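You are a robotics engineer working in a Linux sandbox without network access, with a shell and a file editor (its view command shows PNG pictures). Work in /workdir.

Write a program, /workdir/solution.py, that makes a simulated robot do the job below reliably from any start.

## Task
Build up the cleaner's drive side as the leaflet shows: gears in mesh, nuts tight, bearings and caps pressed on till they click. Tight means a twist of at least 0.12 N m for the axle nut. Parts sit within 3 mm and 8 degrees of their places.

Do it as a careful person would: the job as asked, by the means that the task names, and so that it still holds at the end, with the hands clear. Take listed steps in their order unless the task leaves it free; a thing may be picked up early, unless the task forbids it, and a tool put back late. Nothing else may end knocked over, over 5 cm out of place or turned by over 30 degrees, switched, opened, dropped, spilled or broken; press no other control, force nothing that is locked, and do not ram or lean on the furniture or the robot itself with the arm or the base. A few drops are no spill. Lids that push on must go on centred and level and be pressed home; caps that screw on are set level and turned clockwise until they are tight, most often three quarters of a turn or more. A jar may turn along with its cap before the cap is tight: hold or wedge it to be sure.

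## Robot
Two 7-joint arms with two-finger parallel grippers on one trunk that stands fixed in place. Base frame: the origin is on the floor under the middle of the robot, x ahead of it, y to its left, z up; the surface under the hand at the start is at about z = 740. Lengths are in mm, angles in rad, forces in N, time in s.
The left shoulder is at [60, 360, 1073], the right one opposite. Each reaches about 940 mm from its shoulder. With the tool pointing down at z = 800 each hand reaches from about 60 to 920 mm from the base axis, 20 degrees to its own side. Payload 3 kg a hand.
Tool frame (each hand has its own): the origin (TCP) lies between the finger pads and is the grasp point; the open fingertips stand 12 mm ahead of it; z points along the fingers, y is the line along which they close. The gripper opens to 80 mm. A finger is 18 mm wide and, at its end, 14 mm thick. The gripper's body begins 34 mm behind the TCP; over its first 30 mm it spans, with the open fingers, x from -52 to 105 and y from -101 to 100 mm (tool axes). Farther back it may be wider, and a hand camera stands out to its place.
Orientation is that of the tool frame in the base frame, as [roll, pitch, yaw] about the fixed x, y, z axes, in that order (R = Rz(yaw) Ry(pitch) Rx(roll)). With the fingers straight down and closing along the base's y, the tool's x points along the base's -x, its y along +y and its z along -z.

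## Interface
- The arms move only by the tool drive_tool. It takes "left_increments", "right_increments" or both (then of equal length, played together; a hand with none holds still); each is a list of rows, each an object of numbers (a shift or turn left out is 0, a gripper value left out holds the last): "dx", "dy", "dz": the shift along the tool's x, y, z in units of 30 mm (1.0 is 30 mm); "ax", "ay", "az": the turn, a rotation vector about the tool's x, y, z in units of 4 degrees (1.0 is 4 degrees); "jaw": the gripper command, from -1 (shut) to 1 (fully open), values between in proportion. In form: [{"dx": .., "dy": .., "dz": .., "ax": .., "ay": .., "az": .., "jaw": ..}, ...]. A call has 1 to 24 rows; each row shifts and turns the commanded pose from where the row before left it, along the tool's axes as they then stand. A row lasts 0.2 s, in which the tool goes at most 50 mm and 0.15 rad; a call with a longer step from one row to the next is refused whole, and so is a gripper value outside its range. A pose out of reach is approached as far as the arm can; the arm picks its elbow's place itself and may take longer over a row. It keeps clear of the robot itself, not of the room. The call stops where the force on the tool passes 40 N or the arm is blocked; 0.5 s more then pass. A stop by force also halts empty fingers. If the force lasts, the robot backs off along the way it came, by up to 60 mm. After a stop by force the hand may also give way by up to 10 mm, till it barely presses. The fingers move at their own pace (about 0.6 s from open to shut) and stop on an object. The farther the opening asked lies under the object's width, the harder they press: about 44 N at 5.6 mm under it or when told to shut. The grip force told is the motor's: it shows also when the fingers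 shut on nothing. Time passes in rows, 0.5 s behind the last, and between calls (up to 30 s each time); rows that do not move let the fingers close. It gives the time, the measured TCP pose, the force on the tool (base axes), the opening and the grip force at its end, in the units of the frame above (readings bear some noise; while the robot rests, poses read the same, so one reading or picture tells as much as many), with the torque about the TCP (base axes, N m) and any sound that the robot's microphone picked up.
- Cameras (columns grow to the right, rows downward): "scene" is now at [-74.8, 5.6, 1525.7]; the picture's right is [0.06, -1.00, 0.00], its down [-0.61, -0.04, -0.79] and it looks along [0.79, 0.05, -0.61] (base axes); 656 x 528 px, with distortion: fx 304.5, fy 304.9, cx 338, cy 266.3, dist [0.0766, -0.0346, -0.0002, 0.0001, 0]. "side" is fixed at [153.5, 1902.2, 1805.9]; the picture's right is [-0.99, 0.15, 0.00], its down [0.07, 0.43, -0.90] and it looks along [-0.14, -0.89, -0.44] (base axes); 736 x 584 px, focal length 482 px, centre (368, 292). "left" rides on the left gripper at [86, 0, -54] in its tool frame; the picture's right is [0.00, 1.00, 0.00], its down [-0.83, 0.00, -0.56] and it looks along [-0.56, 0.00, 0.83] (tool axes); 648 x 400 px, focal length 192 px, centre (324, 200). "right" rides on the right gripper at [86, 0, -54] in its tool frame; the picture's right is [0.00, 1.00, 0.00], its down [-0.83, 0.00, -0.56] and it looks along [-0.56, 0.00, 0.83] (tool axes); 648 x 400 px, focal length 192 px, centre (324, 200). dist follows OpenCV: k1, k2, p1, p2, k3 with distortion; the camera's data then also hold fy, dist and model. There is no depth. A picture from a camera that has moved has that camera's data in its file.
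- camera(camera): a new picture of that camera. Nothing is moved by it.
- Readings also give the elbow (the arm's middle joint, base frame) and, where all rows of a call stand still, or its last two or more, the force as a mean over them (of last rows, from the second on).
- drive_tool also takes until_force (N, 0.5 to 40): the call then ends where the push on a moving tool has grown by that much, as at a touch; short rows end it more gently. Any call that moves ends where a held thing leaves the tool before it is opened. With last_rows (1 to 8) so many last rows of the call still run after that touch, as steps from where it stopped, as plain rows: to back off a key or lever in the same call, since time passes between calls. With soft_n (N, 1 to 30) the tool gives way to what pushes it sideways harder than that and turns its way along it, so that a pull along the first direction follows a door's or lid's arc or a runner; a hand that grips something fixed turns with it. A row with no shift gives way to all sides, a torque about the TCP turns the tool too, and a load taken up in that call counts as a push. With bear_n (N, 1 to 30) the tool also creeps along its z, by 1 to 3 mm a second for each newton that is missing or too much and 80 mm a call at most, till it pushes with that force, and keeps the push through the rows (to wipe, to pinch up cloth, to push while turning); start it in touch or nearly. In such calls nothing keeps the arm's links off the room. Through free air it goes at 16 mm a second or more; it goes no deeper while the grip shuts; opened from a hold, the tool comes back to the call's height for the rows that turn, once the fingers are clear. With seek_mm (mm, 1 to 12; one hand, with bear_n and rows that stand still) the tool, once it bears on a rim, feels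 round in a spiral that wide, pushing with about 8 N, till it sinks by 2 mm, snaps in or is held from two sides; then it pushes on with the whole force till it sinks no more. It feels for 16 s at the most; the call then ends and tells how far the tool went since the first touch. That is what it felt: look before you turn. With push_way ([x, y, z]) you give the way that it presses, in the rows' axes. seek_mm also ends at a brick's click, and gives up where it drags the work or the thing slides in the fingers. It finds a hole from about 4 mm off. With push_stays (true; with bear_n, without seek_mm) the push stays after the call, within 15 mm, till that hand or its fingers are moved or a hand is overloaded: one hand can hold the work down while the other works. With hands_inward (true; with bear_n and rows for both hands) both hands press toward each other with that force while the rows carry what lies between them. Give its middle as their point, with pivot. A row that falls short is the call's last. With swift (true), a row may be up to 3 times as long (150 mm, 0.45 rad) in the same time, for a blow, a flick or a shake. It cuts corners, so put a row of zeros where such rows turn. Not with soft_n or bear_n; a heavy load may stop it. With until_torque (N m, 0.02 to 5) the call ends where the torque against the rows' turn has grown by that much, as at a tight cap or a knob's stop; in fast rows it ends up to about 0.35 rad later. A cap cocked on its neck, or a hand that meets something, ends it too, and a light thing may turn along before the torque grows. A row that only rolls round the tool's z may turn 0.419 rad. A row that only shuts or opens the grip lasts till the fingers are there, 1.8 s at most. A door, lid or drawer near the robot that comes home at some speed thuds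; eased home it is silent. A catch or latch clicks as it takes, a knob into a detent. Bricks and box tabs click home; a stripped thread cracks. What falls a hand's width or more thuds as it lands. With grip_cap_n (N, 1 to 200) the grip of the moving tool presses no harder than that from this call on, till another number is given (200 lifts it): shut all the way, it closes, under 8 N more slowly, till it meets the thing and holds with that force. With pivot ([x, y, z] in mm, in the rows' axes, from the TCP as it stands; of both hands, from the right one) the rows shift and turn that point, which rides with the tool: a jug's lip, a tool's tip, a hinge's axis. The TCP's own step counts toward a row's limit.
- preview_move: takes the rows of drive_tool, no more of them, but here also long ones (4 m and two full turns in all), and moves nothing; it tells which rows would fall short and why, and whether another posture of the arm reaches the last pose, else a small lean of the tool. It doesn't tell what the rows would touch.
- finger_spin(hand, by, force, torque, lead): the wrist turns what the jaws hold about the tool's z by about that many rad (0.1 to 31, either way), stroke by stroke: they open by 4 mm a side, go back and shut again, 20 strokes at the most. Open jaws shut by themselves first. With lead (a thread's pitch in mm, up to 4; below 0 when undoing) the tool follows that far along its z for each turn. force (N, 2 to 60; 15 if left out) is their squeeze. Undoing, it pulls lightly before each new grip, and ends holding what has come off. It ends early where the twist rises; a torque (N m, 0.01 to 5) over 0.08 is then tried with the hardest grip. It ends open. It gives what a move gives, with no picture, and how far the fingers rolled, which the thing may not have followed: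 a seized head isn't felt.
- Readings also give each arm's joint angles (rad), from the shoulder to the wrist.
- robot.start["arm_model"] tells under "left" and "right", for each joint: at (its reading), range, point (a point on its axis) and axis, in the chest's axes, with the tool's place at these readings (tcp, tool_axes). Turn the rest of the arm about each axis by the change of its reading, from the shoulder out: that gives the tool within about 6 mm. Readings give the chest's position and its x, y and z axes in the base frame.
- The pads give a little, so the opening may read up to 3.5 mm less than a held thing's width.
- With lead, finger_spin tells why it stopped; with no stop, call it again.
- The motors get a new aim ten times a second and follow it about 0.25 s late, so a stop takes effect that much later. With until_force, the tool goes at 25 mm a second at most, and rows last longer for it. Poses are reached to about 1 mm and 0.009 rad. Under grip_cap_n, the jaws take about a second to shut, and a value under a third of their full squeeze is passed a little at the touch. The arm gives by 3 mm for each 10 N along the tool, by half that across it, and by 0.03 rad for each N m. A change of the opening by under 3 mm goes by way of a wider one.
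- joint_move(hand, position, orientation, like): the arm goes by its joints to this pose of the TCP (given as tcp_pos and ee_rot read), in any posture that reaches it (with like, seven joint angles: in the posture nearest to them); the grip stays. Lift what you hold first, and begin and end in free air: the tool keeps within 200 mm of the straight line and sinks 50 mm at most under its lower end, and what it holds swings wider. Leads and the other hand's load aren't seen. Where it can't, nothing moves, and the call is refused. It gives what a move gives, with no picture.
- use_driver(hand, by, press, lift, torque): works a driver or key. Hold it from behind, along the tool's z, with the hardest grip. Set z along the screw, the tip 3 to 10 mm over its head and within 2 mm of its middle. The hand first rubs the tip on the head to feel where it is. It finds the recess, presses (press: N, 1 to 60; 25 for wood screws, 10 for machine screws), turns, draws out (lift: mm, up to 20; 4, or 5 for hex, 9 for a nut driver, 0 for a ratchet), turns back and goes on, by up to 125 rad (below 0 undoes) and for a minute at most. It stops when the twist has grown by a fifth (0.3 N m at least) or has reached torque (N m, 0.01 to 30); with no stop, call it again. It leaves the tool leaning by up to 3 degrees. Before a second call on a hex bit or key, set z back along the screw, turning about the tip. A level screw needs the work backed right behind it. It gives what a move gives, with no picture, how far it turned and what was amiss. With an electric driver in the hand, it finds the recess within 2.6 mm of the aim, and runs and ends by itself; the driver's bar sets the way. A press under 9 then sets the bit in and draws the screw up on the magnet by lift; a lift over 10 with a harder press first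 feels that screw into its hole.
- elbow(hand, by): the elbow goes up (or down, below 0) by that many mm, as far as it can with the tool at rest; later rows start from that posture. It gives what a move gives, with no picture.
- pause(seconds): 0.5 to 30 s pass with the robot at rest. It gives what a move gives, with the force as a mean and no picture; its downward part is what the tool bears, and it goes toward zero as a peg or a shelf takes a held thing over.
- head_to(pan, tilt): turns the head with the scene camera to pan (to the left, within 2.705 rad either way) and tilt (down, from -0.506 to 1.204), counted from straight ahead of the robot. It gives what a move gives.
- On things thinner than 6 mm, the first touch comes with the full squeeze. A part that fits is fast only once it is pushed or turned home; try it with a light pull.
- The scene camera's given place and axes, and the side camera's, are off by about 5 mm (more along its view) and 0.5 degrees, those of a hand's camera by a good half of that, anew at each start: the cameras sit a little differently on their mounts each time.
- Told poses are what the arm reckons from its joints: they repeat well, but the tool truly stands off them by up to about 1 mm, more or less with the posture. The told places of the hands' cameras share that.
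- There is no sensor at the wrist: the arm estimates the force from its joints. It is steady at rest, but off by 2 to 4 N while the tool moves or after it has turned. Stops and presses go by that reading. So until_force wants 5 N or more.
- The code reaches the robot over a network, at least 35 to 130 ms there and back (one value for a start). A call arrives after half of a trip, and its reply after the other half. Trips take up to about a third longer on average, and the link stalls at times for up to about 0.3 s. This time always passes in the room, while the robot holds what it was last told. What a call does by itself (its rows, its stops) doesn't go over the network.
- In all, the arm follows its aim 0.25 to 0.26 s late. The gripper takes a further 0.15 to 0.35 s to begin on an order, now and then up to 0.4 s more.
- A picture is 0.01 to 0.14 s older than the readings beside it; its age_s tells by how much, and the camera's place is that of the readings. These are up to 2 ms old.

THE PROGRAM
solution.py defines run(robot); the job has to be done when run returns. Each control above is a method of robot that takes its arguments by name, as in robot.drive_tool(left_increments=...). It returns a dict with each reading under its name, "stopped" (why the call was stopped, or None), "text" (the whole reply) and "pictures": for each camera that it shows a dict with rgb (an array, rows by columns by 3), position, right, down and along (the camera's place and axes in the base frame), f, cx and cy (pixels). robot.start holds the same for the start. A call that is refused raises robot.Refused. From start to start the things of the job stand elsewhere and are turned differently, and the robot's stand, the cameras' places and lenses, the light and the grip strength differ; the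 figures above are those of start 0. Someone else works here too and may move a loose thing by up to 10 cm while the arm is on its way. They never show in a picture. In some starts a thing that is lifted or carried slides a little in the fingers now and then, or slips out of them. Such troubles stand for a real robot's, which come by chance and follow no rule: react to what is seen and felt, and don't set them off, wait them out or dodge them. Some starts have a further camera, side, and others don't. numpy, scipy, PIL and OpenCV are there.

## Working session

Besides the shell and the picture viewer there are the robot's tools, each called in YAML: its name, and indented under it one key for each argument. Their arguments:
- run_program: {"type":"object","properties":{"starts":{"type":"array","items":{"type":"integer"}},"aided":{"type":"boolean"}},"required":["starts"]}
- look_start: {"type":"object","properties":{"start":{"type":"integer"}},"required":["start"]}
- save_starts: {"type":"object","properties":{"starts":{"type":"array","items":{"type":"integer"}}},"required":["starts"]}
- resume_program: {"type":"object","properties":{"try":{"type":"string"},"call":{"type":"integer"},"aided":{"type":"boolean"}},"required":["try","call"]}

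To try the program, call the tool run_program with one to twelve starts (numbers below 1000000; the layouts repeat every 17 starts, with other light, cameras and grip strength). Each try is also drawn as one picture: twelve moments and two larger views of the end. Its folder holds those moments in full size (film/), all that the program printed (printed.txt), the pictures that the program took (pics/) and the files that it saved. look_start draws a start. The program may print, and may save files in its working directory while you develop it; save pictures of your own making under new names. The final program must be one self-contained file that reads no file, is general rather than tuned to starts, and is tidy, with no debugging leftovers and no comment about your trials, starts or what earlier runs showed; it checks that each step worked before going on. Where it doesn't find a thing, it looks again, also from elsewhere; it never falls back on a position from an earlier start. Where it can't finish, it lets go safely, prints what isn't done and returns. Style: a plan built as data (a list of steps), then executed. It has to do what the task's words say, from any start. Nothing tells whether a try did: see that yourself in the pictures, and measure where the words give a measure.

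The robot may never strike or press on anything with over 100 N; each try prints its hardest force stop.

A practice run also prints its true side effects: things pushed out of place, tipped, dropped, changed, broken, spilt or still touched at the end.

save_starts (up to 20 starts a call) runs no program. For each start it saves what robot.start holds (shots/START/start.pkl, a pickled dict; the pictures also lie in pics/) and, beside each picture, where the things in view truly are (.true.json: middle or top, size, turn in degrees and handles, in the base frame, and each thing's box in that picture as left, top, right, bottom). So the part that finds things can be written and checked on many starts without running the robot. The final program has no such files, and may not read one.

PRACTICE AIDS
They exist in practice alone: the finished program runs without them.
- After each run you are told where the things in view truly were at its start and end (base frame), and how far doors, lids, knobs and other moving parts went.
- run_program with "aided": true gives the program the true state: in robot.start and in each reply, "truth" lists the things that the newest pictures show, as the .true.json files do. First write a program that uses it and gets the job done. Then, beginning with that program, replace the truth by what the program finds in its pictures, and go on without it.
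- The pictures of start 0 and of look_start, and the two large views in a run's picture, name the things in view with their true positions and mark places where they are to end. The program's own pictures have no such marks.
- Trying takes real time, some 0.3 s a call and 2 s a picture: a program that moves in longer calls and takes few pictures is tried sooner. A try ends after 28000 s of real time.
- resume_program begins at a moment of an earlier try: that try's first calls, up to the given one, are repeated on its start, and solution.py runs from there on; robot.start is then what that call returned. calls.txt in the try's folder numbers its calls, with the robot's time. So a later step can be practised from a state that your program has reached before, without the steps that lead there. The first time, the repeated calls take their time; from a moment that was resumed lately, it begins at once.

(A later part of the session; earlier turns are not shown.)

View /workdir/pics/scenes0.png

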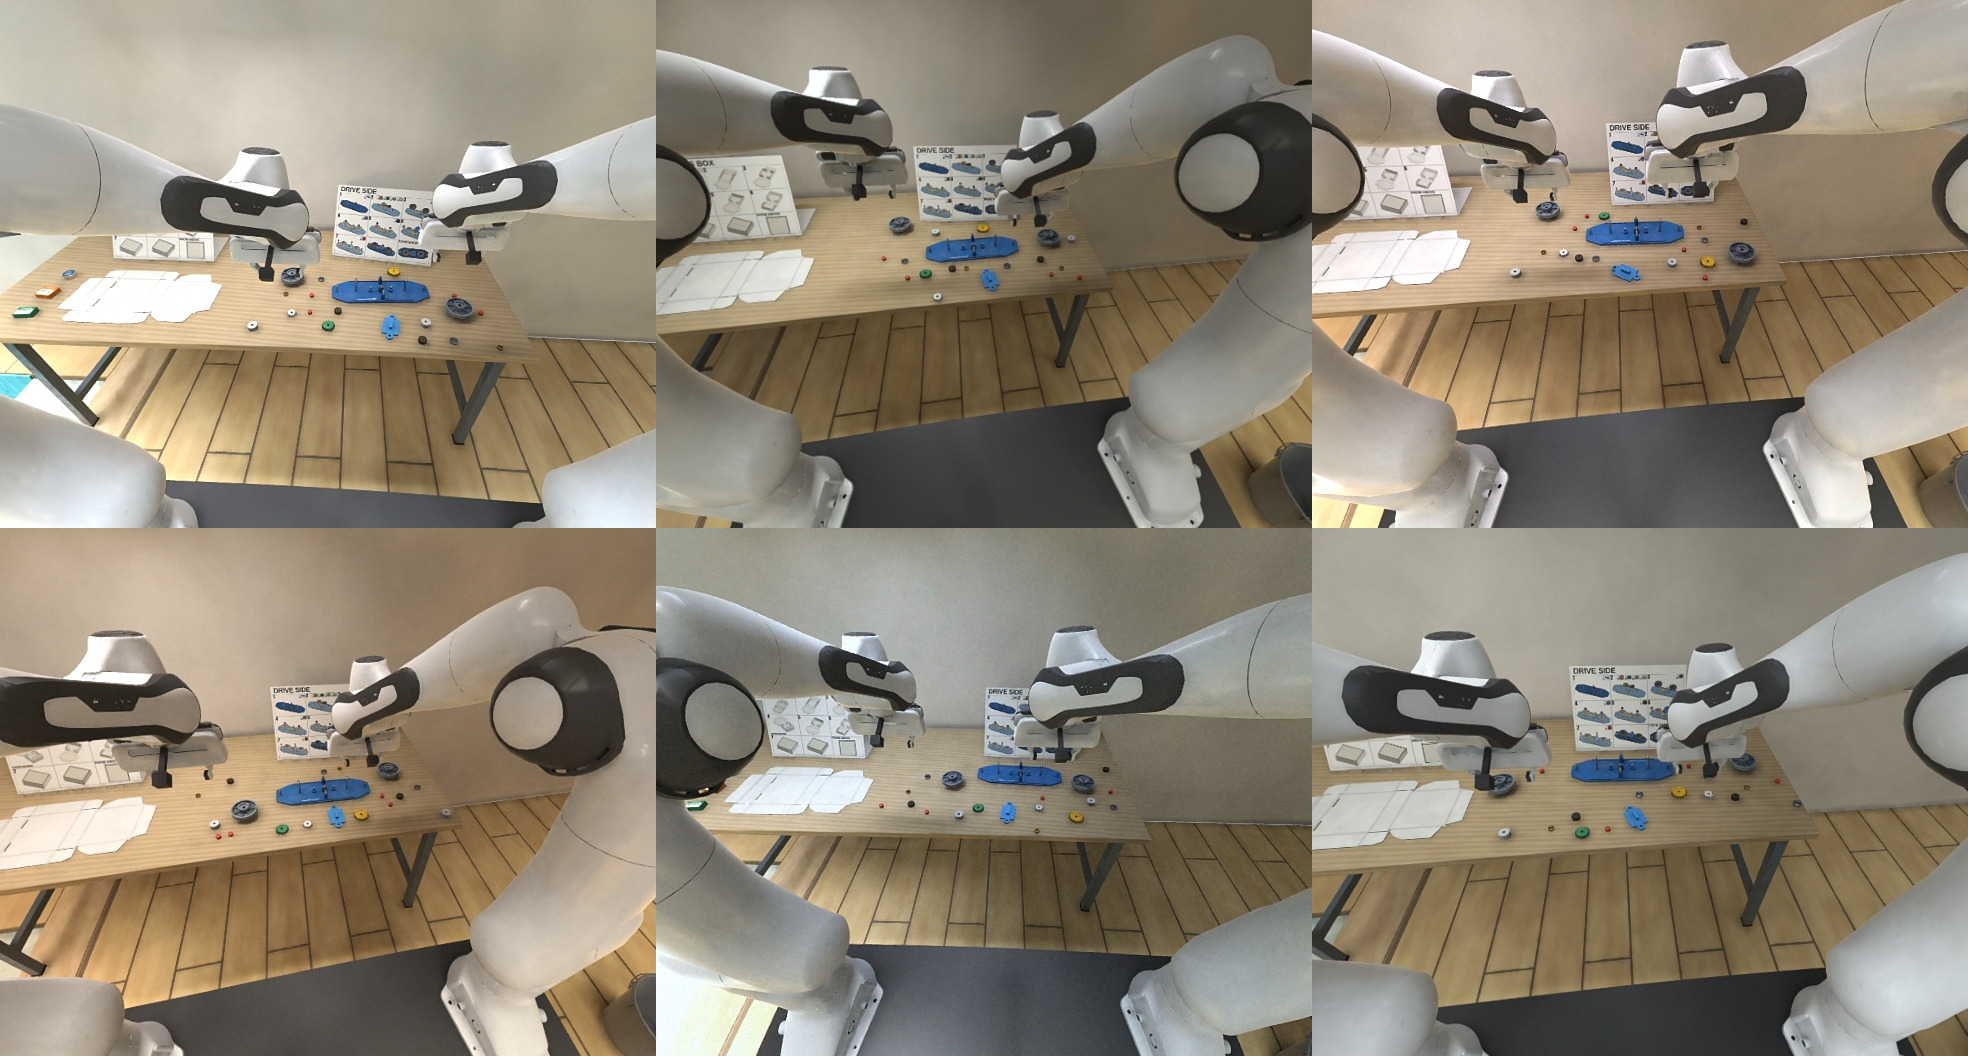

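View /workdir/pics/scenes1.png

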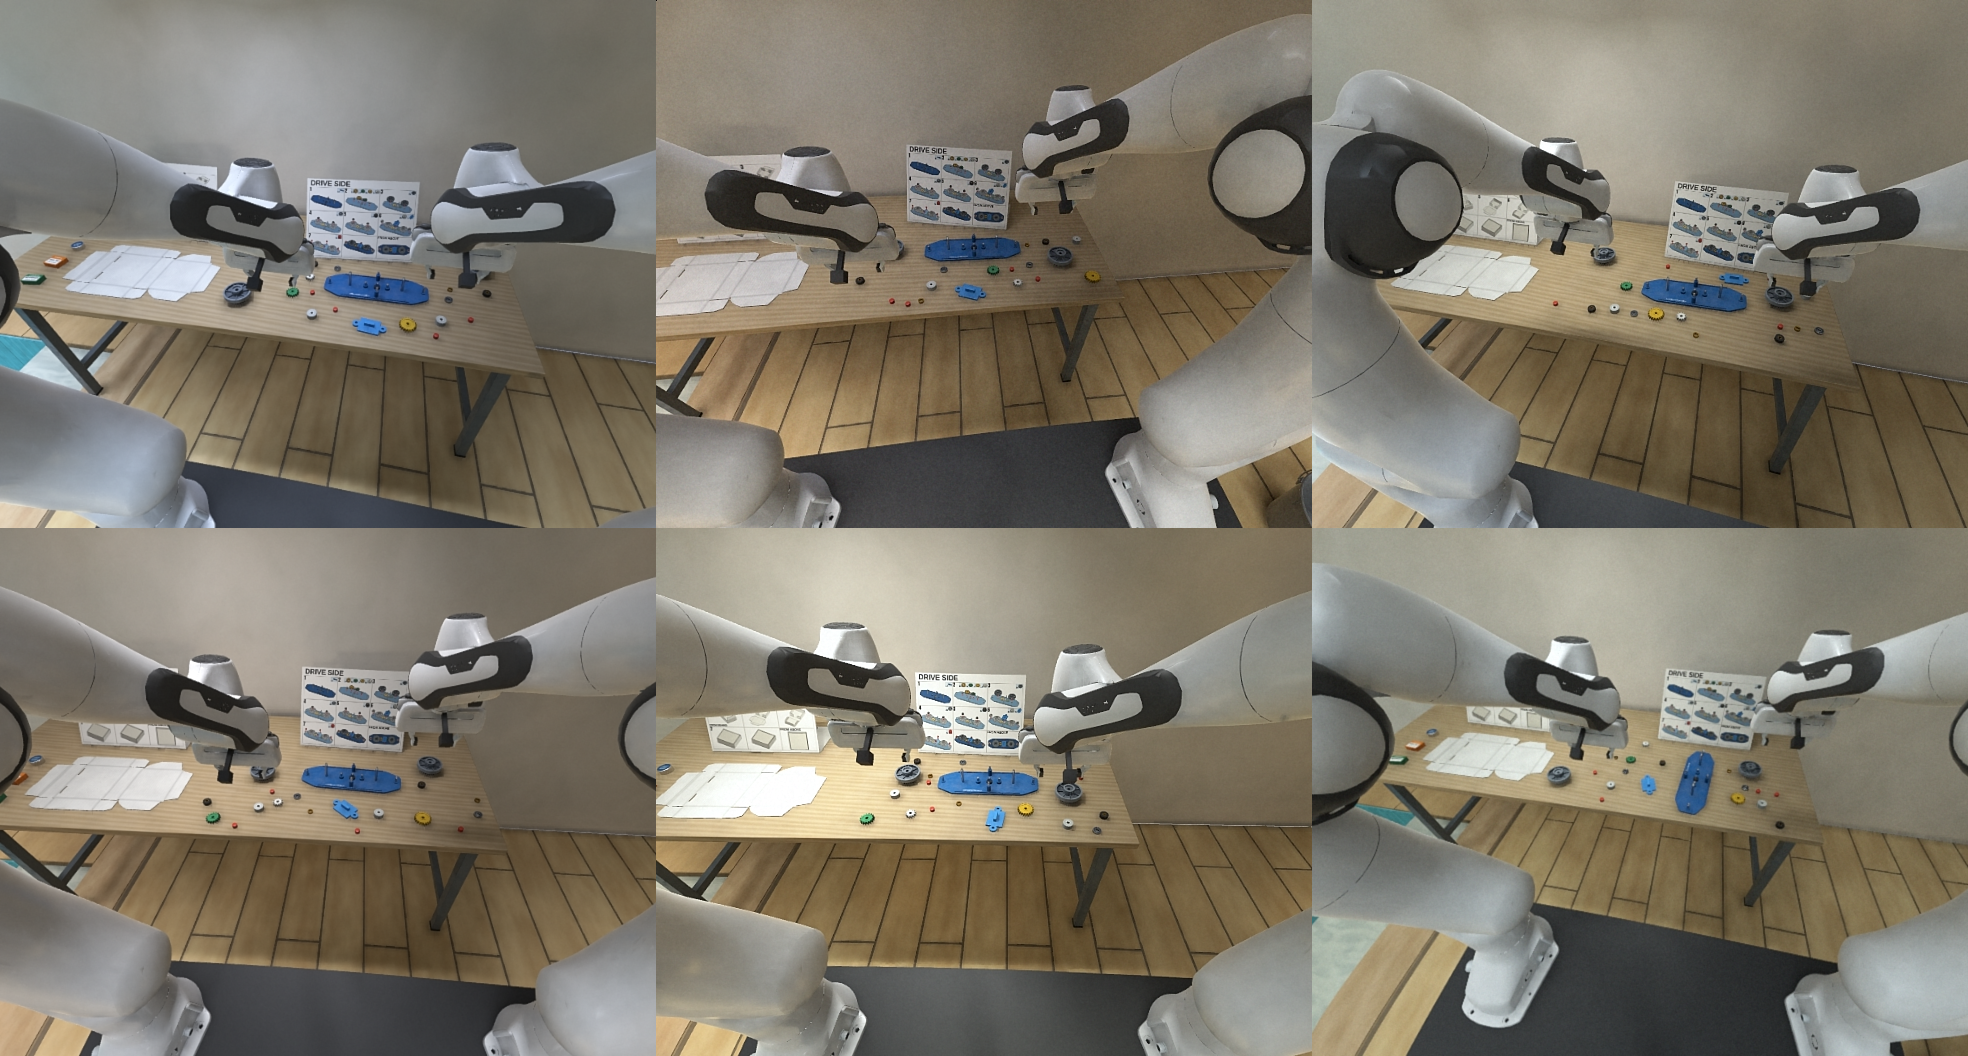

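```bash
mkdir -p /workdir/dev; cd /workdir; cat > dev/geo.py <<'EOF'
import numpy as np, pickle, json, cv2
def ray(p,u,v):
    x=(u-p['cx'])/p['f']; y=(v-p['cy'])/p.get('fy',p['f'])
    if 'dist' in p:
        x,y=cv2.undistortPoints(np.array([[[x,y]]],float),np.eye(3),np.array(p['dist'],float))[0,0]
    d=x*np.array(p['right'])+y*np.array(p['down'])+np.array(p['along'])
    return d/np.linalg.norm(d)
def onz(p,u,v,z):
    d=ray(p,u,v); o=np.array(p['position']); return o+d*(z-o[2])/d[2]
def tri(obs):
    A=np.zeros((3,3));b=np.zeros(3)
    for p,u,v in obs:
        d=ray(p,u,v);M=np.eye(3)-np.outer(d,d);A+=M;b+=M@np.array(p['position'])
    return np.linalg.solve(A,b)
EOF
python3 -c "
import sys; sys.path.insert(0,'dev')
from geo import *
d=pickle.load(open('shots/0/start.pkl','rb'))['pictures']
print(onz(d['scene'],335,255,740),onz(d['scene'],432,265,740))
print(tri([(d['scene'],339,185),(d['side'],33,290)]), tri([(d['scene'],440,192),(d['side'],88,252)]))
print(onz(d['right'],300,268,740),onz(d['right'],430,268,740))
print(onz(d['scene'],540,362,740),onz(d['right'],148,85,740))
"

```

```text
[1023.30295699   87.57467776  740.        ] [ 975.88635944 -326.16334843  740.        ]
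[1155.43047504   78.08438785 1009.17812685] [1099.39455494 -327.36985742 1007.79112599]
[ 998.52731441 -334.0705338   740.        ] [997.04434358  62.70226028 740.        ]
[ 519.7824591  -552.33537354  740.        ] [ 518.47165814 -551.72274447  740.        ]
```

```bash
cd /workdir; cat > dev/base.py <<'EOF'
import numpy as np, cv2, pickle, math
from scipy.spatial.transform import Rotation as Rot
DOWN=np.diag([-1.,1.,-1.])
def rz(a): return Rot.from_euler('z',a).as_matrix()
def ry(a): return Rot.from_euler('y',a).as_matrix()
def down(yaw=0.): return rz(yaw)@DOWN
class Arm:
    def __init__(s,robot,name,st):
        s.r=robot;s.n=name;s.take(st)
    def take(s,rep):
        s.rep=rep
        s.p=np.array(rep[s.n+'_tcp_pos'],float); s.R=Rot.from_euler('xyz',rep[s.n+'_ee_rot']).as_matrix()
        s.f=np.array(rep[s.n+'_wrist_force']); s.w=rep[s.n+'_width']; s.t=np.array(rep[s.n+'_ft_torque'])
        return rep
    def rows(s,p,R,step=45.,turn=0.14,p0=None,R0=None):
        p0=s.p if p0 is None else p0; R0=s.R if R0 is None else R0
        rv=Rot.from_matrix(R0.T@R).as_rotvec()
        n=max(1,math.ceil(np.linalg.norm(p-p0)/step),math.ceil(np.linalg.norm(rv)/turn))
        out=[]
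        for i in range(n):
            Ri=R0@Rot.from_rotvec(rv*i/n).as_matrix()
            d=Ri.T@(p-p0)/n/30; a=np.degrees(rv/n)/4
            out.append(dict(dx=d[0],dy=d[1],dz=d[2],ax=a[0],ay=a[1],az=a[2]))
        return [{k:float(v) for k,v in r.items()} for r in out]
    def drive(s,rows,**kw):
        for i in range(0,len(rows),24):
            rep=s.take(s.r.drive_tool(**{s.n+'_increments':rows[i:i+24]},**kw))
            if rep['stopped']: print('STOP',rep['stopped']); break
        return rep
    def go(s,p,R=None,jaw=None,step=45.,**kw):
        R=s.R if R is None else R; p=np.array(p,float)
        rows=s.rows(p,R,step)
        if jaw is not None: rows[0]['jaw']=jaw/40-1
        return s.drive(rows,**kw)
    def pic(s):
        return s.r.camera(camera=s.n)['pictures'][s.n]
EOF
cat > dev/t1.py <<'EOF'
def run(robot):
    R=Arm(robot,'right',robot.start); L=Arm(robot,'left',robot.start)
    pics=[]
    L.go([500,400,1100],down())
    n=np.array([0.9,0,-0.436]); n/=np.linalg.norm(n)
    Rt=ry(-np.arccos(0.436))@DOWN
    print(Rt)
    rep=R.go([800,-130,1000],Rt); print(rep['text']); print(rep.keys(), rep['pictures'].keys())
    for h in (0.45,0.75,1.05):
        for y in (-255,-125,5):
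            c=np.array([1000,y,740])+h*np.array([127,0,268])
            p=c-n*55
            rep=R.go(p,Rt); print(p,R.p,rep['right_ee_rot'],rep['clock'])
            pics.append(R.pic())
    pickle.dump(pics,open('leaf.pkl','wb'))
EOF
cat dev/base.py dev/t1.py > solution.py
```

```text
(no output)
```

run_program:
  starts: [0]

```text
start 0: the program ran to its end; ended at 14 s after 20 calls; force stops 0; side effects: none; picture: runs/003_start0/film.png
truly, at the start (base frame, mm): cleaner side frame middle [783.0, -103.0, 776.0], turned -86.0 degrees; white pinion middle [656.0, 209.0, 746.0], turned 34.0 degrees; large idler gear middle [906.0, -167.0, 746.0], turned 166.0 degrees; small idler gear middle [606.0, 78.0, 746.0], turned 138.0 degrees; axle spacer middle [755.0, 249.0, 744.0], turned 56.0 degrees; drive wheel middle [840.0, 237.0, 761.0], turned 171.0 degrees; bumper roller middle [590.0, 327.0, 749.0], turned -174.0 degrees; axle spacer middle [553.0, -456.0, 744.0], turned 157.0 degrees; drive wheel middle [696.0, -366.0, 761.0], turned 174.0 degrees; bumper roller middle [633.0, -246.0, 749.0], turned -82.0 degrees; gear cover middle [615.0, -130.0, 751.0], turned -100.0 degrees; sealed bearing middle [847.0, 125.0, 744.0], turned 174.0 degrees; axle nut middle [673.0, 49.0, 747.0], turned 160.0 degrees; sealed bearing middle [568.0, -322.0, 744.0], turned -123.0 degrees; axle nut middle [561.0, -223.0, 747.0], turned -12.0 degrees; push cap middle [775.0, -375.0, 746.0], turned 86.0 degrees
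truly, at the end (base frame, mm): cleaner side frame middle [783.0, -103.0, 776.0], turned -86.0 degrees; white pinion middle [656.0, 209.0, 746.0], turned 34.0 degrees; large idler gear middle [906.0, -167.0, 746.0], turned 166.0 degrees; small idler gear middle [606.0, 78.0, 746.0], turned 138.0 degrees; axle spacer middle [755.0, 249.0, 744.0], turned 56.0 degrees; drive wheel middle [840.0, 237.0, 761.0], turned 171.0 degrees; bumper roller middle [590.0, 327.0, 749.0], turned -174.0 degrees; axle spacer middle [553.0, -456.0, 744.0], turned 157.0 degrees; drive wheel middle [696.0, -366.0, 761.0], turned 174.0 degrees; bumper roller middle [633.0, -246.0, 749.0], turned -82.0 degrees; gear cover middle [615.0, -130.0, 751.0], turned -100.0 degrees; sealed bearing middle [847.0, 125.0, 744.0], turned 174.0 degrees; axle nut middle [673.0, 49.0, 747.0], turned 160.0 degrees; sealed bearing middle [568.0, -322.0, 744.0], turned -123.0 degrees; axle nut middle [561.0, -223.0, 747.0], turned -12.0 degrees; push cap middle [775.0, -375.0, 746.0], turned 86.0 degrees
[[-0.436       0.          0.89994667]
 [ 0.          1.          0.        ]
 [-0.89994667  0.         -0.436     ]]
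clock: 4.8
left_tcp_pos: [499.9, 400.9, 1100.2]
left_ee_rot: [3.142, 0.002, 3.142]
left_wrist_force: [0.3, 1.2, 1.2]
left_ft_torque: [-0.02, -0.14, 0.16]
left_width: 80.0
left_grasp_force: 0.0
left_joint angles: [0.066, -0.347, -0.147, 2.36, -0.056, 1.124, -0.047]
left_elbow: [29.9, 374.1, 1398.1]
right_tcp_pos: [799.5, -130.2, 1000.4]
right_ee_rot: [3.138, 1.117, 3.14]
right_wrist_force: [-0.2, 0.0, -1.0]
right_ft_torque: [0.22, -0.36, 0.02]
right_width: 80.0
right_grasp_force: 0.1
right_joint angles: [1.061, 0.878, -0.922, 1.861, -0.056, -0.349, 0.792]
right_elbow: [252.0, -152.0, 1237.2]
right joints allow a turn about the tool's z of: [2.793, -5.934]
chest position: [0.1, 0.2, 1073.3]
chest axes: [[1.0, 0.0002, -0.0001], [-0.0002, 1.0, 0.0], [0.0001, 0.0, 1.0]]
head pan, tilt: [0.063, 0.656]
dict_keys(['stopped', 'text', 'clock', 'left_tcp_pos', 'left_ee_rot', 'left_wrist_force', 'left_ft_torque', 'left_width', 'left_grasp_force', 'left_joint angles', 'left_elbow', 'right_tcp_pos', 'right_ee_rot', 'right_wrist_force', 'right_ft_torque', 'right_width', 'right_grasp_force', 'right_joint angles', 'right_elbow', "right joints allow a turn about the tool's z of", 'chest position', 'chest axes', 'head pan, tilt', 'pictures']) dict_keys([])
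[1007.65237583 -255.          884.57884904] [ 978.4 -237.8  901.9] [-3.134, 1.121, -3.135] 7.1
[1007.65237583 -125.          884.57884904] [ 978.3 -235.8  901.3] [-3.134, 1.121, -3.135] 8.1
[1007.65237583    5.          884.57884904] [ 977.9 -232.6  901.6] [-3.136, 1.121, -3.135] 8.9
[1045.75237583 -255.          964.97884904] [ 978.2 -233.5  902.4] [-3.136, 1.121, -3.135] 9.7
[1045.75237583 -125.          964.97884904] [ 978.3 -232.3  903.1] [-3.134, 1.12, -3.134] 10.5
[1045.75237583    5.          964.97884904] [ 978.  -228.6  904.1] [-3.134, 1.12, -3.134] 11.3
[1083.85237583 -255.         1045.37884904] [ 977.8 -228.4  905.2] [-3.134, 1.12, -3.134] 12.1
[1083.85237583 -125.         1045.37884904] [ 977.8 -227.4  906.9] [-3.134, 1.12, -3.134] 12.9
[1083.85237583    5.         1045.37884904] [ 978.4 -224.6  909.2] [-3.134, 1.12, -3.134] 13.8
```

```bash
cd /workdir; ls runs/003_start0 runs/003_start0/*/; cut -c1-260 runs/003_start0/calls.txt | head -12
```

```text
runs/003_start0:
calls.txt
film
film.png
leaf.pkl
pics
printed.txt
solution.py

runs/003_start0/film/:
00_0s.png
01_0s.png
02_7s.png
03_7s.png
04_7s.png
05_7s.png
06_12s.png
07_12s.png
08_12s.png
09_12s.png
10_14s.png
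11_14s.png

runs/003_start0/pics/:
000_left.json
000_left.png
000_right.json
000_right.png
000_scene.json
000_scene.png
000_side.json
000_side.png
005_right.json
005_right.png
007_right.json
007_right.png
009_right.json
009_right.png
011_right.json
011_right.png
013_right.json
013_right.png
015_right.json
015_right.png
018_right.json
018_right.png
020_right.json
020_right.png
022_right.json
022_right.png
1 1.6 s drive_tool
2 4.8 s drive_tool
3 7.1 s drive_tool
4 7.2 s camera
5 8.1 s drive_tool
6 8.1 s camera
7 8.9 s drive_tool
8 8.9 s camera
9 9.7 s drive_tool
10 9.7 s camera
11 10.5 s drive_tool
12 10.6 s camera
```

View /workdir/runs/003_start0/film.png

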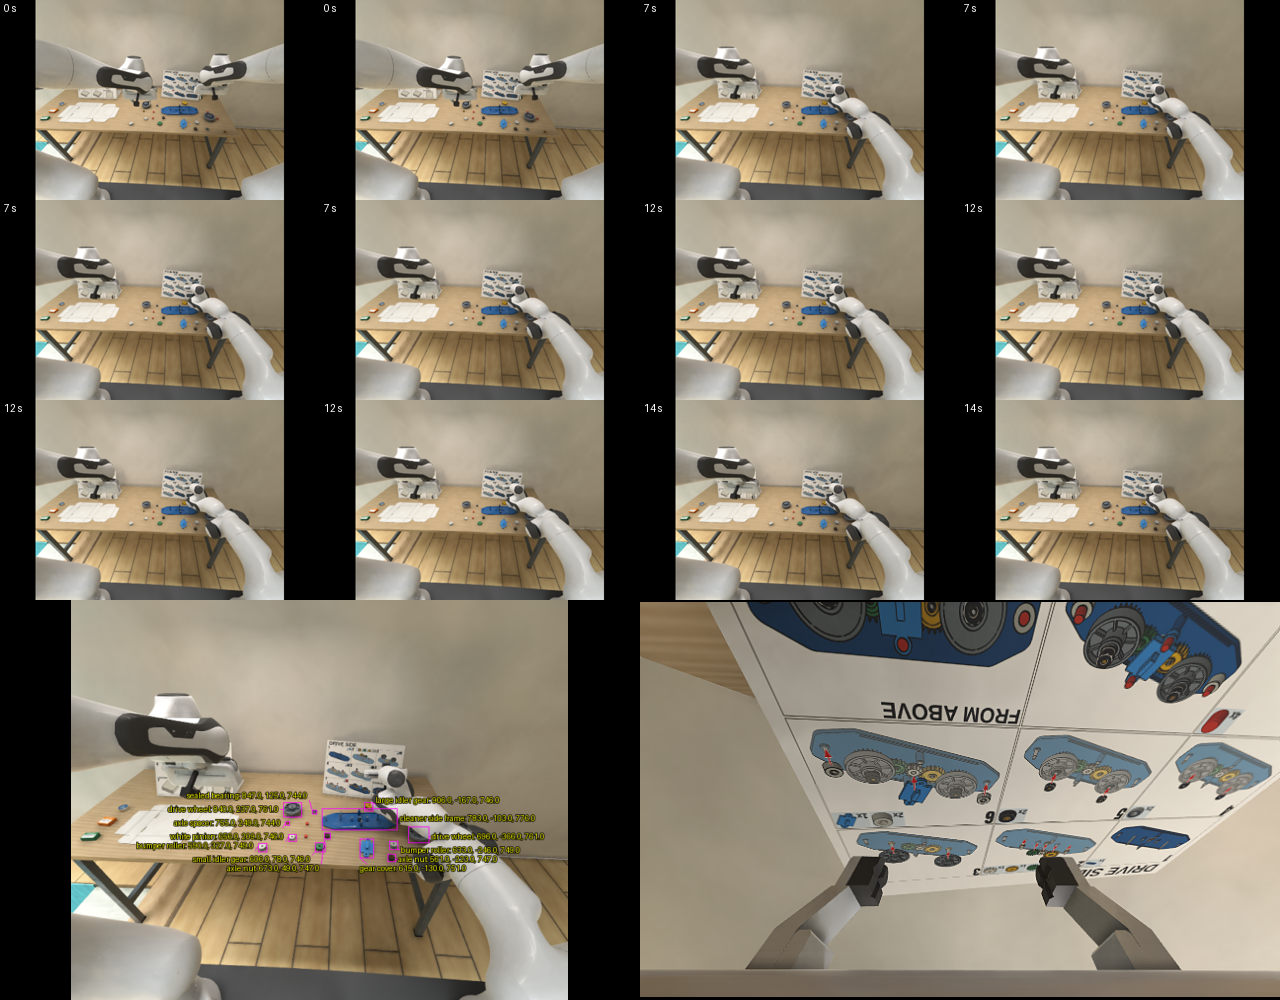

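```bash
cd /workdir; cat > dev/t1.py <<'EOF'
def run(robot):
    R=Arm(robot,'right',robot.start); L=Arm(robot,'left',robot.start)
    pics=[]
    L.go([500,400,1100],down())
    n=np.array([0.9,0,-0.436]); n/=np.linalg.norm(n)
    Rt=ry(-np.radians(42))@DOWN
    rep=R.go([800,-130,1000],Rt)
    for h in (0.35,0.65,0.95):
        for y in (-255,-125,5):
            c=np.array([1000,y,740])+h*np.array([127,0,268])
            p=c-n*45
            rep=R.go(p,Rt); print(p,R.p,rep['right_ee_rot'],rep['clock'],rep['right_joint angles'],rep['text'].split('head pan')[1][20:], rep['text'].split('clock')[0])
            pics.append(R.pic())
    pickle.dump(pics,open('leaf.pkl','wb'))
EOF
cat dev/base.py dev/t1.py > solution.py
```

```text
(no output)
```

run_program:
  starts: [0]

```text
start 0: the program ran to its end; ended at 13 s after 20 calls; force stops 0; side effects: none; picture: runs/004_start0/film.png
truly, at the start (base frame, mm): cleaner side frame middle [783.0, -103.0, 776.0], turned -86.0 degrees; white pinion middle [656.0, 209.0, 746.0], turned 34.0 degrees; large idler gear middle [906.0, -167.0, 746.0], turned 166.0 degrees; small idler gear middle [606.0, 78.0, 746.0], turned 138.0 degrees; axle spacer middle [755.0, 249.0, 744.0], turned 56.0 degrees; drive wheel middle [840.0, 237.0, 761.0], turned 171.0 degrees; bumper roller middle [590.0, 327.0, 749.0], turned -174.0 degrees; axle spacer middle [553.0, -456.0, 744.0], turned 157.0 degrees; drive wheel middle [696.0, -366.0, 761.0], turned 174.0 degrees; bumper roller middle [633.0, -246.0, 749.0], turned -82.0 degrees; gear cover middle [615.0, -130.0, 751.0], turned -100.0 degrees; sealed bearing middle [847.0, 125.0, 744.0], turned 174.0 degrees; axle nut middle [673.0, 49.0, 747.0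], turned 160.0 degrees; sealed bearing middle [568.0, -322.0, 744.0], turned -123.0 degrees; axle nut middle [561.0, -223.0, 747.0], turned -12.0 degrees; push cap middle [775.0, -375.0, 746.0], turned 86.0 degrees
truly, at the end (base frame, mm): cleaner side frame middle [783.0, -103.0, 776.0], turned -86.0 degrees; white pinion middle [656.0, 209.0, 746.0], turned 34.0 degrees; large idler gear middle [906.0, -167.0, 746.0], turned 166.0 degrees; small idler gear middle [606.0, 78.0, 746.0], turned 138.0 degrees; axle spacer middle [755.0, 249.0, 744.0], turned 56.0 degrees; drive wheel middle [840.0, 237.0, 761.0], turned 171.0 degrees; bumper roller middle [590.0, 327.0, 749.0], turned -174.0 degrees; axle spacer middle [553.0, -456.0, 744.0], turned 157.0 degrees; drive wheel middle [696.0, -366.0, 761.0], turned 174.0 degrees; bumper roller middle [633.0, -246.0, 749.0], turned -82.0 degrees; gear cover middle [615.0, -130.0, 751.0], turned -100.0 degrees; sealed bearing middle [847.0, 125.0, 744.0], turned 174.0 degrees; axle nut middle [673.0, 49.0, 747.0], turned 160.0 degrees; sealed bearing middle [568.0, -322.0, 744.0], turned -123.0 degrees; axle nut middle [561.0, -223.0, 747.0], turned -12.0 degrees; push cap middle [775.0, -375.0, 746.0], turned 86.0 degrees
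[1003.95194386 -255.          853.41905831] [ 967.  -233.6  880.6] [-3.136, 0.737, -3.136] 6.3 [0.148, 1.435, -0.019, 0.494, -0.183, 0.492, 0.279] 6] 
[1003.95194386 -125.          853.41905831] [ 966.9 -232.1  880.7] [-3.136, 0.737, -3.138] 7.1 [0.152, 1.433, -0.021, 0.494, -0.185, 0.492, 0.284] 6] 
[1003.95194386    5.          853.41905831] [ 966.4 -229.1  880.2] [-3.137, 0.735, -3.138] 8.0 [0.157, 1.445, -0.026, 0.475, -0.18, 0.501, 0.288] 6] 
[1042.05194386 -255.          933.81905831] [ 966.6 -230.3  881.1] [-3.138, 0.737, -3.14] 8.8 [0.154, 1.482, -0.023, 0.405, -0.173, 0.532, 0.276] 6] 
[1042.05194386 -125.          933.81905831] [ 966.3 -228.6  882. ] [-3.136, 0.737, -3.138] 9.6 [0.157, 1.48, -0.024, 0.407, -0.175, 0.534, 0.279] 6] 
[1042.05194386    5.          933.81905831] [ 966.  -224.7  882.9] [-3.136, 0.737, -3.138] 10.4 [0.162, 1.468, -0.03, 0.428, -0.176, 0.527, 0.288] 6] 
[1080.15194386 -255.         1014.21905831] [ 966.6 -225.7  885.2] [-3.138, 0.737, -3.138] 11.3 [0.162, 1.443, -0.035, 0.464, -0.169, 0.511, 0.288] 6] 
[1080.15194386 -125.         1014.21905831] [ 966.7 -224.8  887.4] [-3.136, 0.737, -3.138] 12.2 [0.166, 1.452, -0.044, 0.443, -0.159, 0.525, 0.283] 6] 
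[1080.15194386    5.         1014.21905831] [ 966.5 -222.8  888.5] [-3.136, 0.737, -3.138] 13.0 [0.169, 1.45, -0.045, 0.447, -0.159, 0.525, 0.288] 6]
```

```bash
cd /workdir; cat > dev/rect.py <<'EOF'
import sys; sys.path.insert(0,'dev')
from geo import *
def proj(p,X):
    d=X-np.array(p['position']); z=d@np.array(p['along'])
    return p['cx']+p['f']*(d@np.array(p['right']))/z, p['cy']+p['f']*(d@np.array(p['down']))/z
def rect(p,o,ex,ey,w,h,s):
    u,v=np.meshgrid(np.arange(int(w*s))/s,np.arange(int(h*s))/s)
    X=o+u[...,None]*ex+v[...,None]*ey
    a,b=proj(p,X)
    return cv2.remap(p['rgb'],a.astype('f4'),b.astype('f4'),cv2.INTER_CUBIC)
if __name__=='__main__':
    P=pickle.load(open(sys.argv[1],'rb'))
    up=np.array([127,0,268.]);up/=np.linalg.norm(up)
    im=rect(P[int(sys.argv[2])],np.array([998,80,740.])+up*310,np.array([0,-1.,0]),-up,430,315,4)
    cv2.imwrite('pics/leaf.png',im[...,::-1])
EOF
python3 dev/rect.py runs/003_start0/leaf.pkl 8; python3 -c "
from PIL import Image
print(Image.open('runs/003_start0/film/11_14s.png').size)"
```

```text
(640, 400)
```

View /workdir/pics/leaf.png

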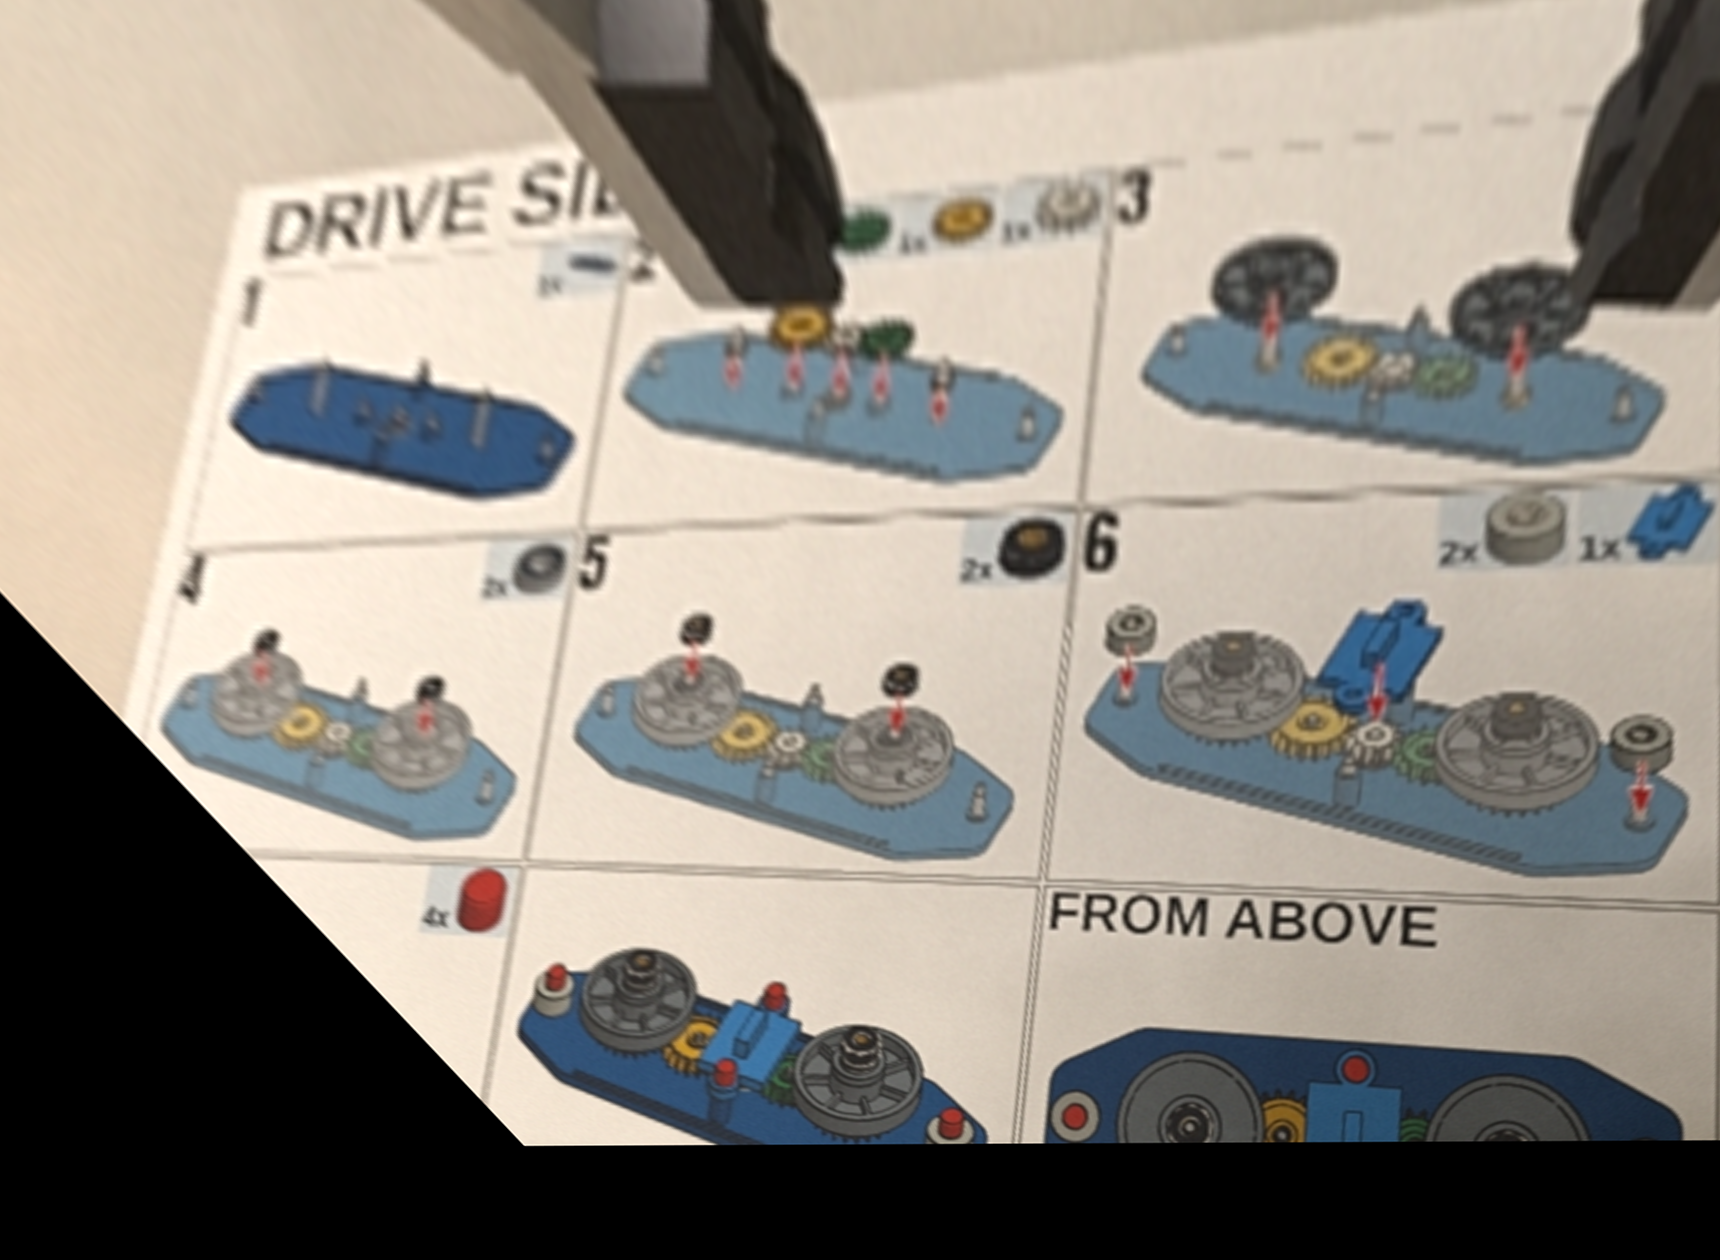

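```bash
cd /workdir; cat > dev/t1.py <<'EOF'
def run(robot):
    R=Arm(robot,'right',robot.start); L=Arm(robot,'left',robot.start)
    pics={}
    L.go([500,450,1100],down())
    def shot(A,name,p,Rm):
        A.go(p,Rm); A.go(p,Rm); pics[name]=A.pic(); print(name,np.round(A.p-p,1))
    # frame
    for i,y in enumerate((-260,-200,-103,-30)):
        shot(R,f'frame_top{i}',np.array([790,y,850.]),ry(-0.15)@DOWN)
    for i,y in enumerate((-30,-103,-200,-260)):
        shot(R,f'frame_side{i}',np.array([790,y,850.]),ry(-0.7)@DOWN)
    for name,x,y,h in [('wheel',696,-366,43),('roller',633,-246,18),('cover',615,-130,22),('nut',561,-223,15),('bearing',568,-322,8),('spacer',553,-456,8),('cap',775,-375,12),('green',606,78,12)]:
        R.go([R.p[0],R.p[1],880],down())
        R.go([x,y,880],down())
        shot(R,name+'_top',np.array([x+86,y,max(775+h,812 if name in('cover','roller','bearing') else 0)]) if name not in ('cap',) else np.array([x+40,y,790]),down())
        R.go([R.p[0],R.p[1],880],down())
        R.go([x+20,y,880],ry(-0.6)@DOWN)
        shot(R,name+'_side',np.array([x+25,y,815. if name!='cap' else 850]),ry(-0.6)@DOWN)
    R.go([R.p[0],R.p[1],900],down())
    pickle.dump(pics,open('close.pkl','wb'))
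EOF
cat dev/base.py dev/t1.py > solution.py
```

```text
(no output)
```

run_program:
  starts: [0]

```text
start 0: the program ran to its end; ended at 103 s after 106 calls; force stops 0; side effects: none; picture: runs/005_start0/film.png
truly, at the start (base frame, mm): cleaner side frame middle [783.0, -103.0, 776.0], turned -86.0 degrees; white pinion middle [656.0, 209.0, 746.0], turned 34.0 degrees; large idler gear middle [906.0, -167.0, 746.0], turned 166.0 degrees; small idler gear middle [606.0, 78.0, 746.0], turned 138.0 degrees; axle spacer middle [755.0, 249.0, 744.0], turned 56.0 degrees; drive wheel middle [840.0, 237.0, 761.0], turned 171.0 degrees; bumper roller middle [590.0, 327.0, 749.0], turned -174.0 degrees; axle spacer middle [553.0, -456.0, 744.0], turned 157.0 degrees; drive wheel middle [696.0, -366.0, 761.0], turned 174.0 degrees; bumper roller middle [633.0, -246.0, 749.0], turned -82.0 degrees; gear cover middle [615.0, -130.0, 751.0], turned -100.0 degrees; sealed bearing middle [847.0, 125.0, 744.0], turned 174.0 degrees; axle nut middle [673.0, 49.0, 747.0], turned 160.0 degrees; sealed bearing middle [568.0, -322.0, 744.0], turned -123.0 degrees; axle nut middle [561.0, -223.0, 747.0], turned -12.0 degrees; push cap middle [775.0, -375.0, 746.0], turned 86.0 degrees
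truly, at the end (base frame, mm): cleaner side frame middle [783.0, -103.0, 776.0], turned -86.0 degrees; white pinion middle [656.0, 209.0, 746.0], turned 34.0 degrees; large idler gear middle [906.0, -167.0, 746.0], turned 166.0 degrees; small idler gear middle [606.0, 78.0, 746.0], turned 138.0 degrees; axle spacer middle [755.0, 249.0, 744.0], turned 56.0 degrees; drive wheel middle [840.0, 237.0, 761.0], turned 171.0 degrees; bumper roller middle [590.0, 327.0, 749.0], turned -174.0 degrees; axle spacer middle [553.0, -456.0, 744.0], turned 157.0 degrees; drive wheel middle [696.0, -366.0, 761.0], turned 174.0 degrees; bumper roller middle [633.0, -246.0, 749.0], turned -82.0 degrees; gear cover middle [615.0, -130.0, 751.0], turned -100.0 degrees; sealed bearing middle [847.0, 125.0, 744.0], turned 174.0 degrees; axle nut middle [673.0, 49.0, 747.0], turned 160.0 degrees; sealed bearing middle [568.0, -322.0, 744.0], turned -123.0 degrees; axle nut middle [561.0, -223.0, 747.0], turned -12.0 degrees; push cap middle [775.0, -375.0, 746.0], turned 86.0 degrees
frame_top0 [-0.1  0.  -1. ]
frame_top1 [-0.1 -0.4  0.7]
frame_top2 [0.1 0.8 0.4]
frame_top3 [-0.3  0.9  1.1]
frame_side0 [ 0.4 -0.1 -0.1]
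frame_side1 [-0.8 -0.1 -1. ]
frame_side2 [-0.4 -0.2 -0.6]
frame_side3 [ 0.8 -0.6  0.6]
wheel_top [-0.7 -0.1 -0.5]
wheel_side [-0.2 -0.6 -1.1]
roller_top [-0.2  0.2  0.3]
roller_side [ 0.   0.3 -0.9]
cover_top [-0.5  0.2  0.1]
cover_side [ 0.4 -0.3  0.3]
nut_top [0.3 0.  0.2]
nut_side [ 0.3 -0.1 -0.5]
bearing_top [-0.1 -0.8 -0.2]
bearing_side [-0.6 -0.2 -0.9]
spacer_top [0.4 0.  0.6]
spacer_side [ 0.6  0.  -0.1]
cap_top [ 0.3  0.8 -0.5]
cap_side [0.2 0.1 0.3]
green_top [ 0.  -0.4 -0.2]
green_side [ 0.7  0.  -0.6]
```

```bash
cd /workdir; cat > dev/v1.py <<'EOF'
import sys; sys.path.insert(0,'dev')
from rect import *
P=pickle.load(open('runs/005_start0/close.pkl','rb'))
ims=[P[k]['rgb'] for k in ('frame_top1','frame_top2','frame_side1','frame_side2')]
cv2.imwrite('pics/a.png',cv2.resize(np.vstack([np.hstack(ims[:2]),np.hstack(ims[2:])]),None,fx=1.4,fy=1.4,interpolation=cv2.INTER_CUBIC)[...,::-1])
def virt(p,X,half,n=380):
    o=np.array(p['position']);a=X-o;D=np.linalg.norm(a);a/=D
    r=np.array([0,-1.,0]);r-=a*(r@a);r/=np.linalg.norm(r);d=np.cross(a,r)
    return rect(p,X-half*r-half*d,r,d,2*half,2*half,n/(2*half)+1e-9)
rows=[[],[]]
for name,x,y,h,s in [('wheel',696,-366,43,55),('roller',633,-246,18,25),('cover',615,-130,22,60),('nut',561,-223,15,22),('bearing',568,-322,8,20),('spacer',553,-456,8,20),('cap',775,-375,12,20),('green',606,78,12,30)]:
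    for i,v in enumerate(('_top','_side')):
        rows[i].append(virt(P[name+v],np.array([x,y,740+h/2]),s))
cv2.imwrite('pics/b.png',np.vstack([np.hstack(rows[0][:4]),np.hstack(rows[1][:4]),np.hstack(rows[0][4:]),np.hstack(rows[1][4:])])[...,::-1])
EOF
python3 dev/v1.py
```

```text
(no output)
```

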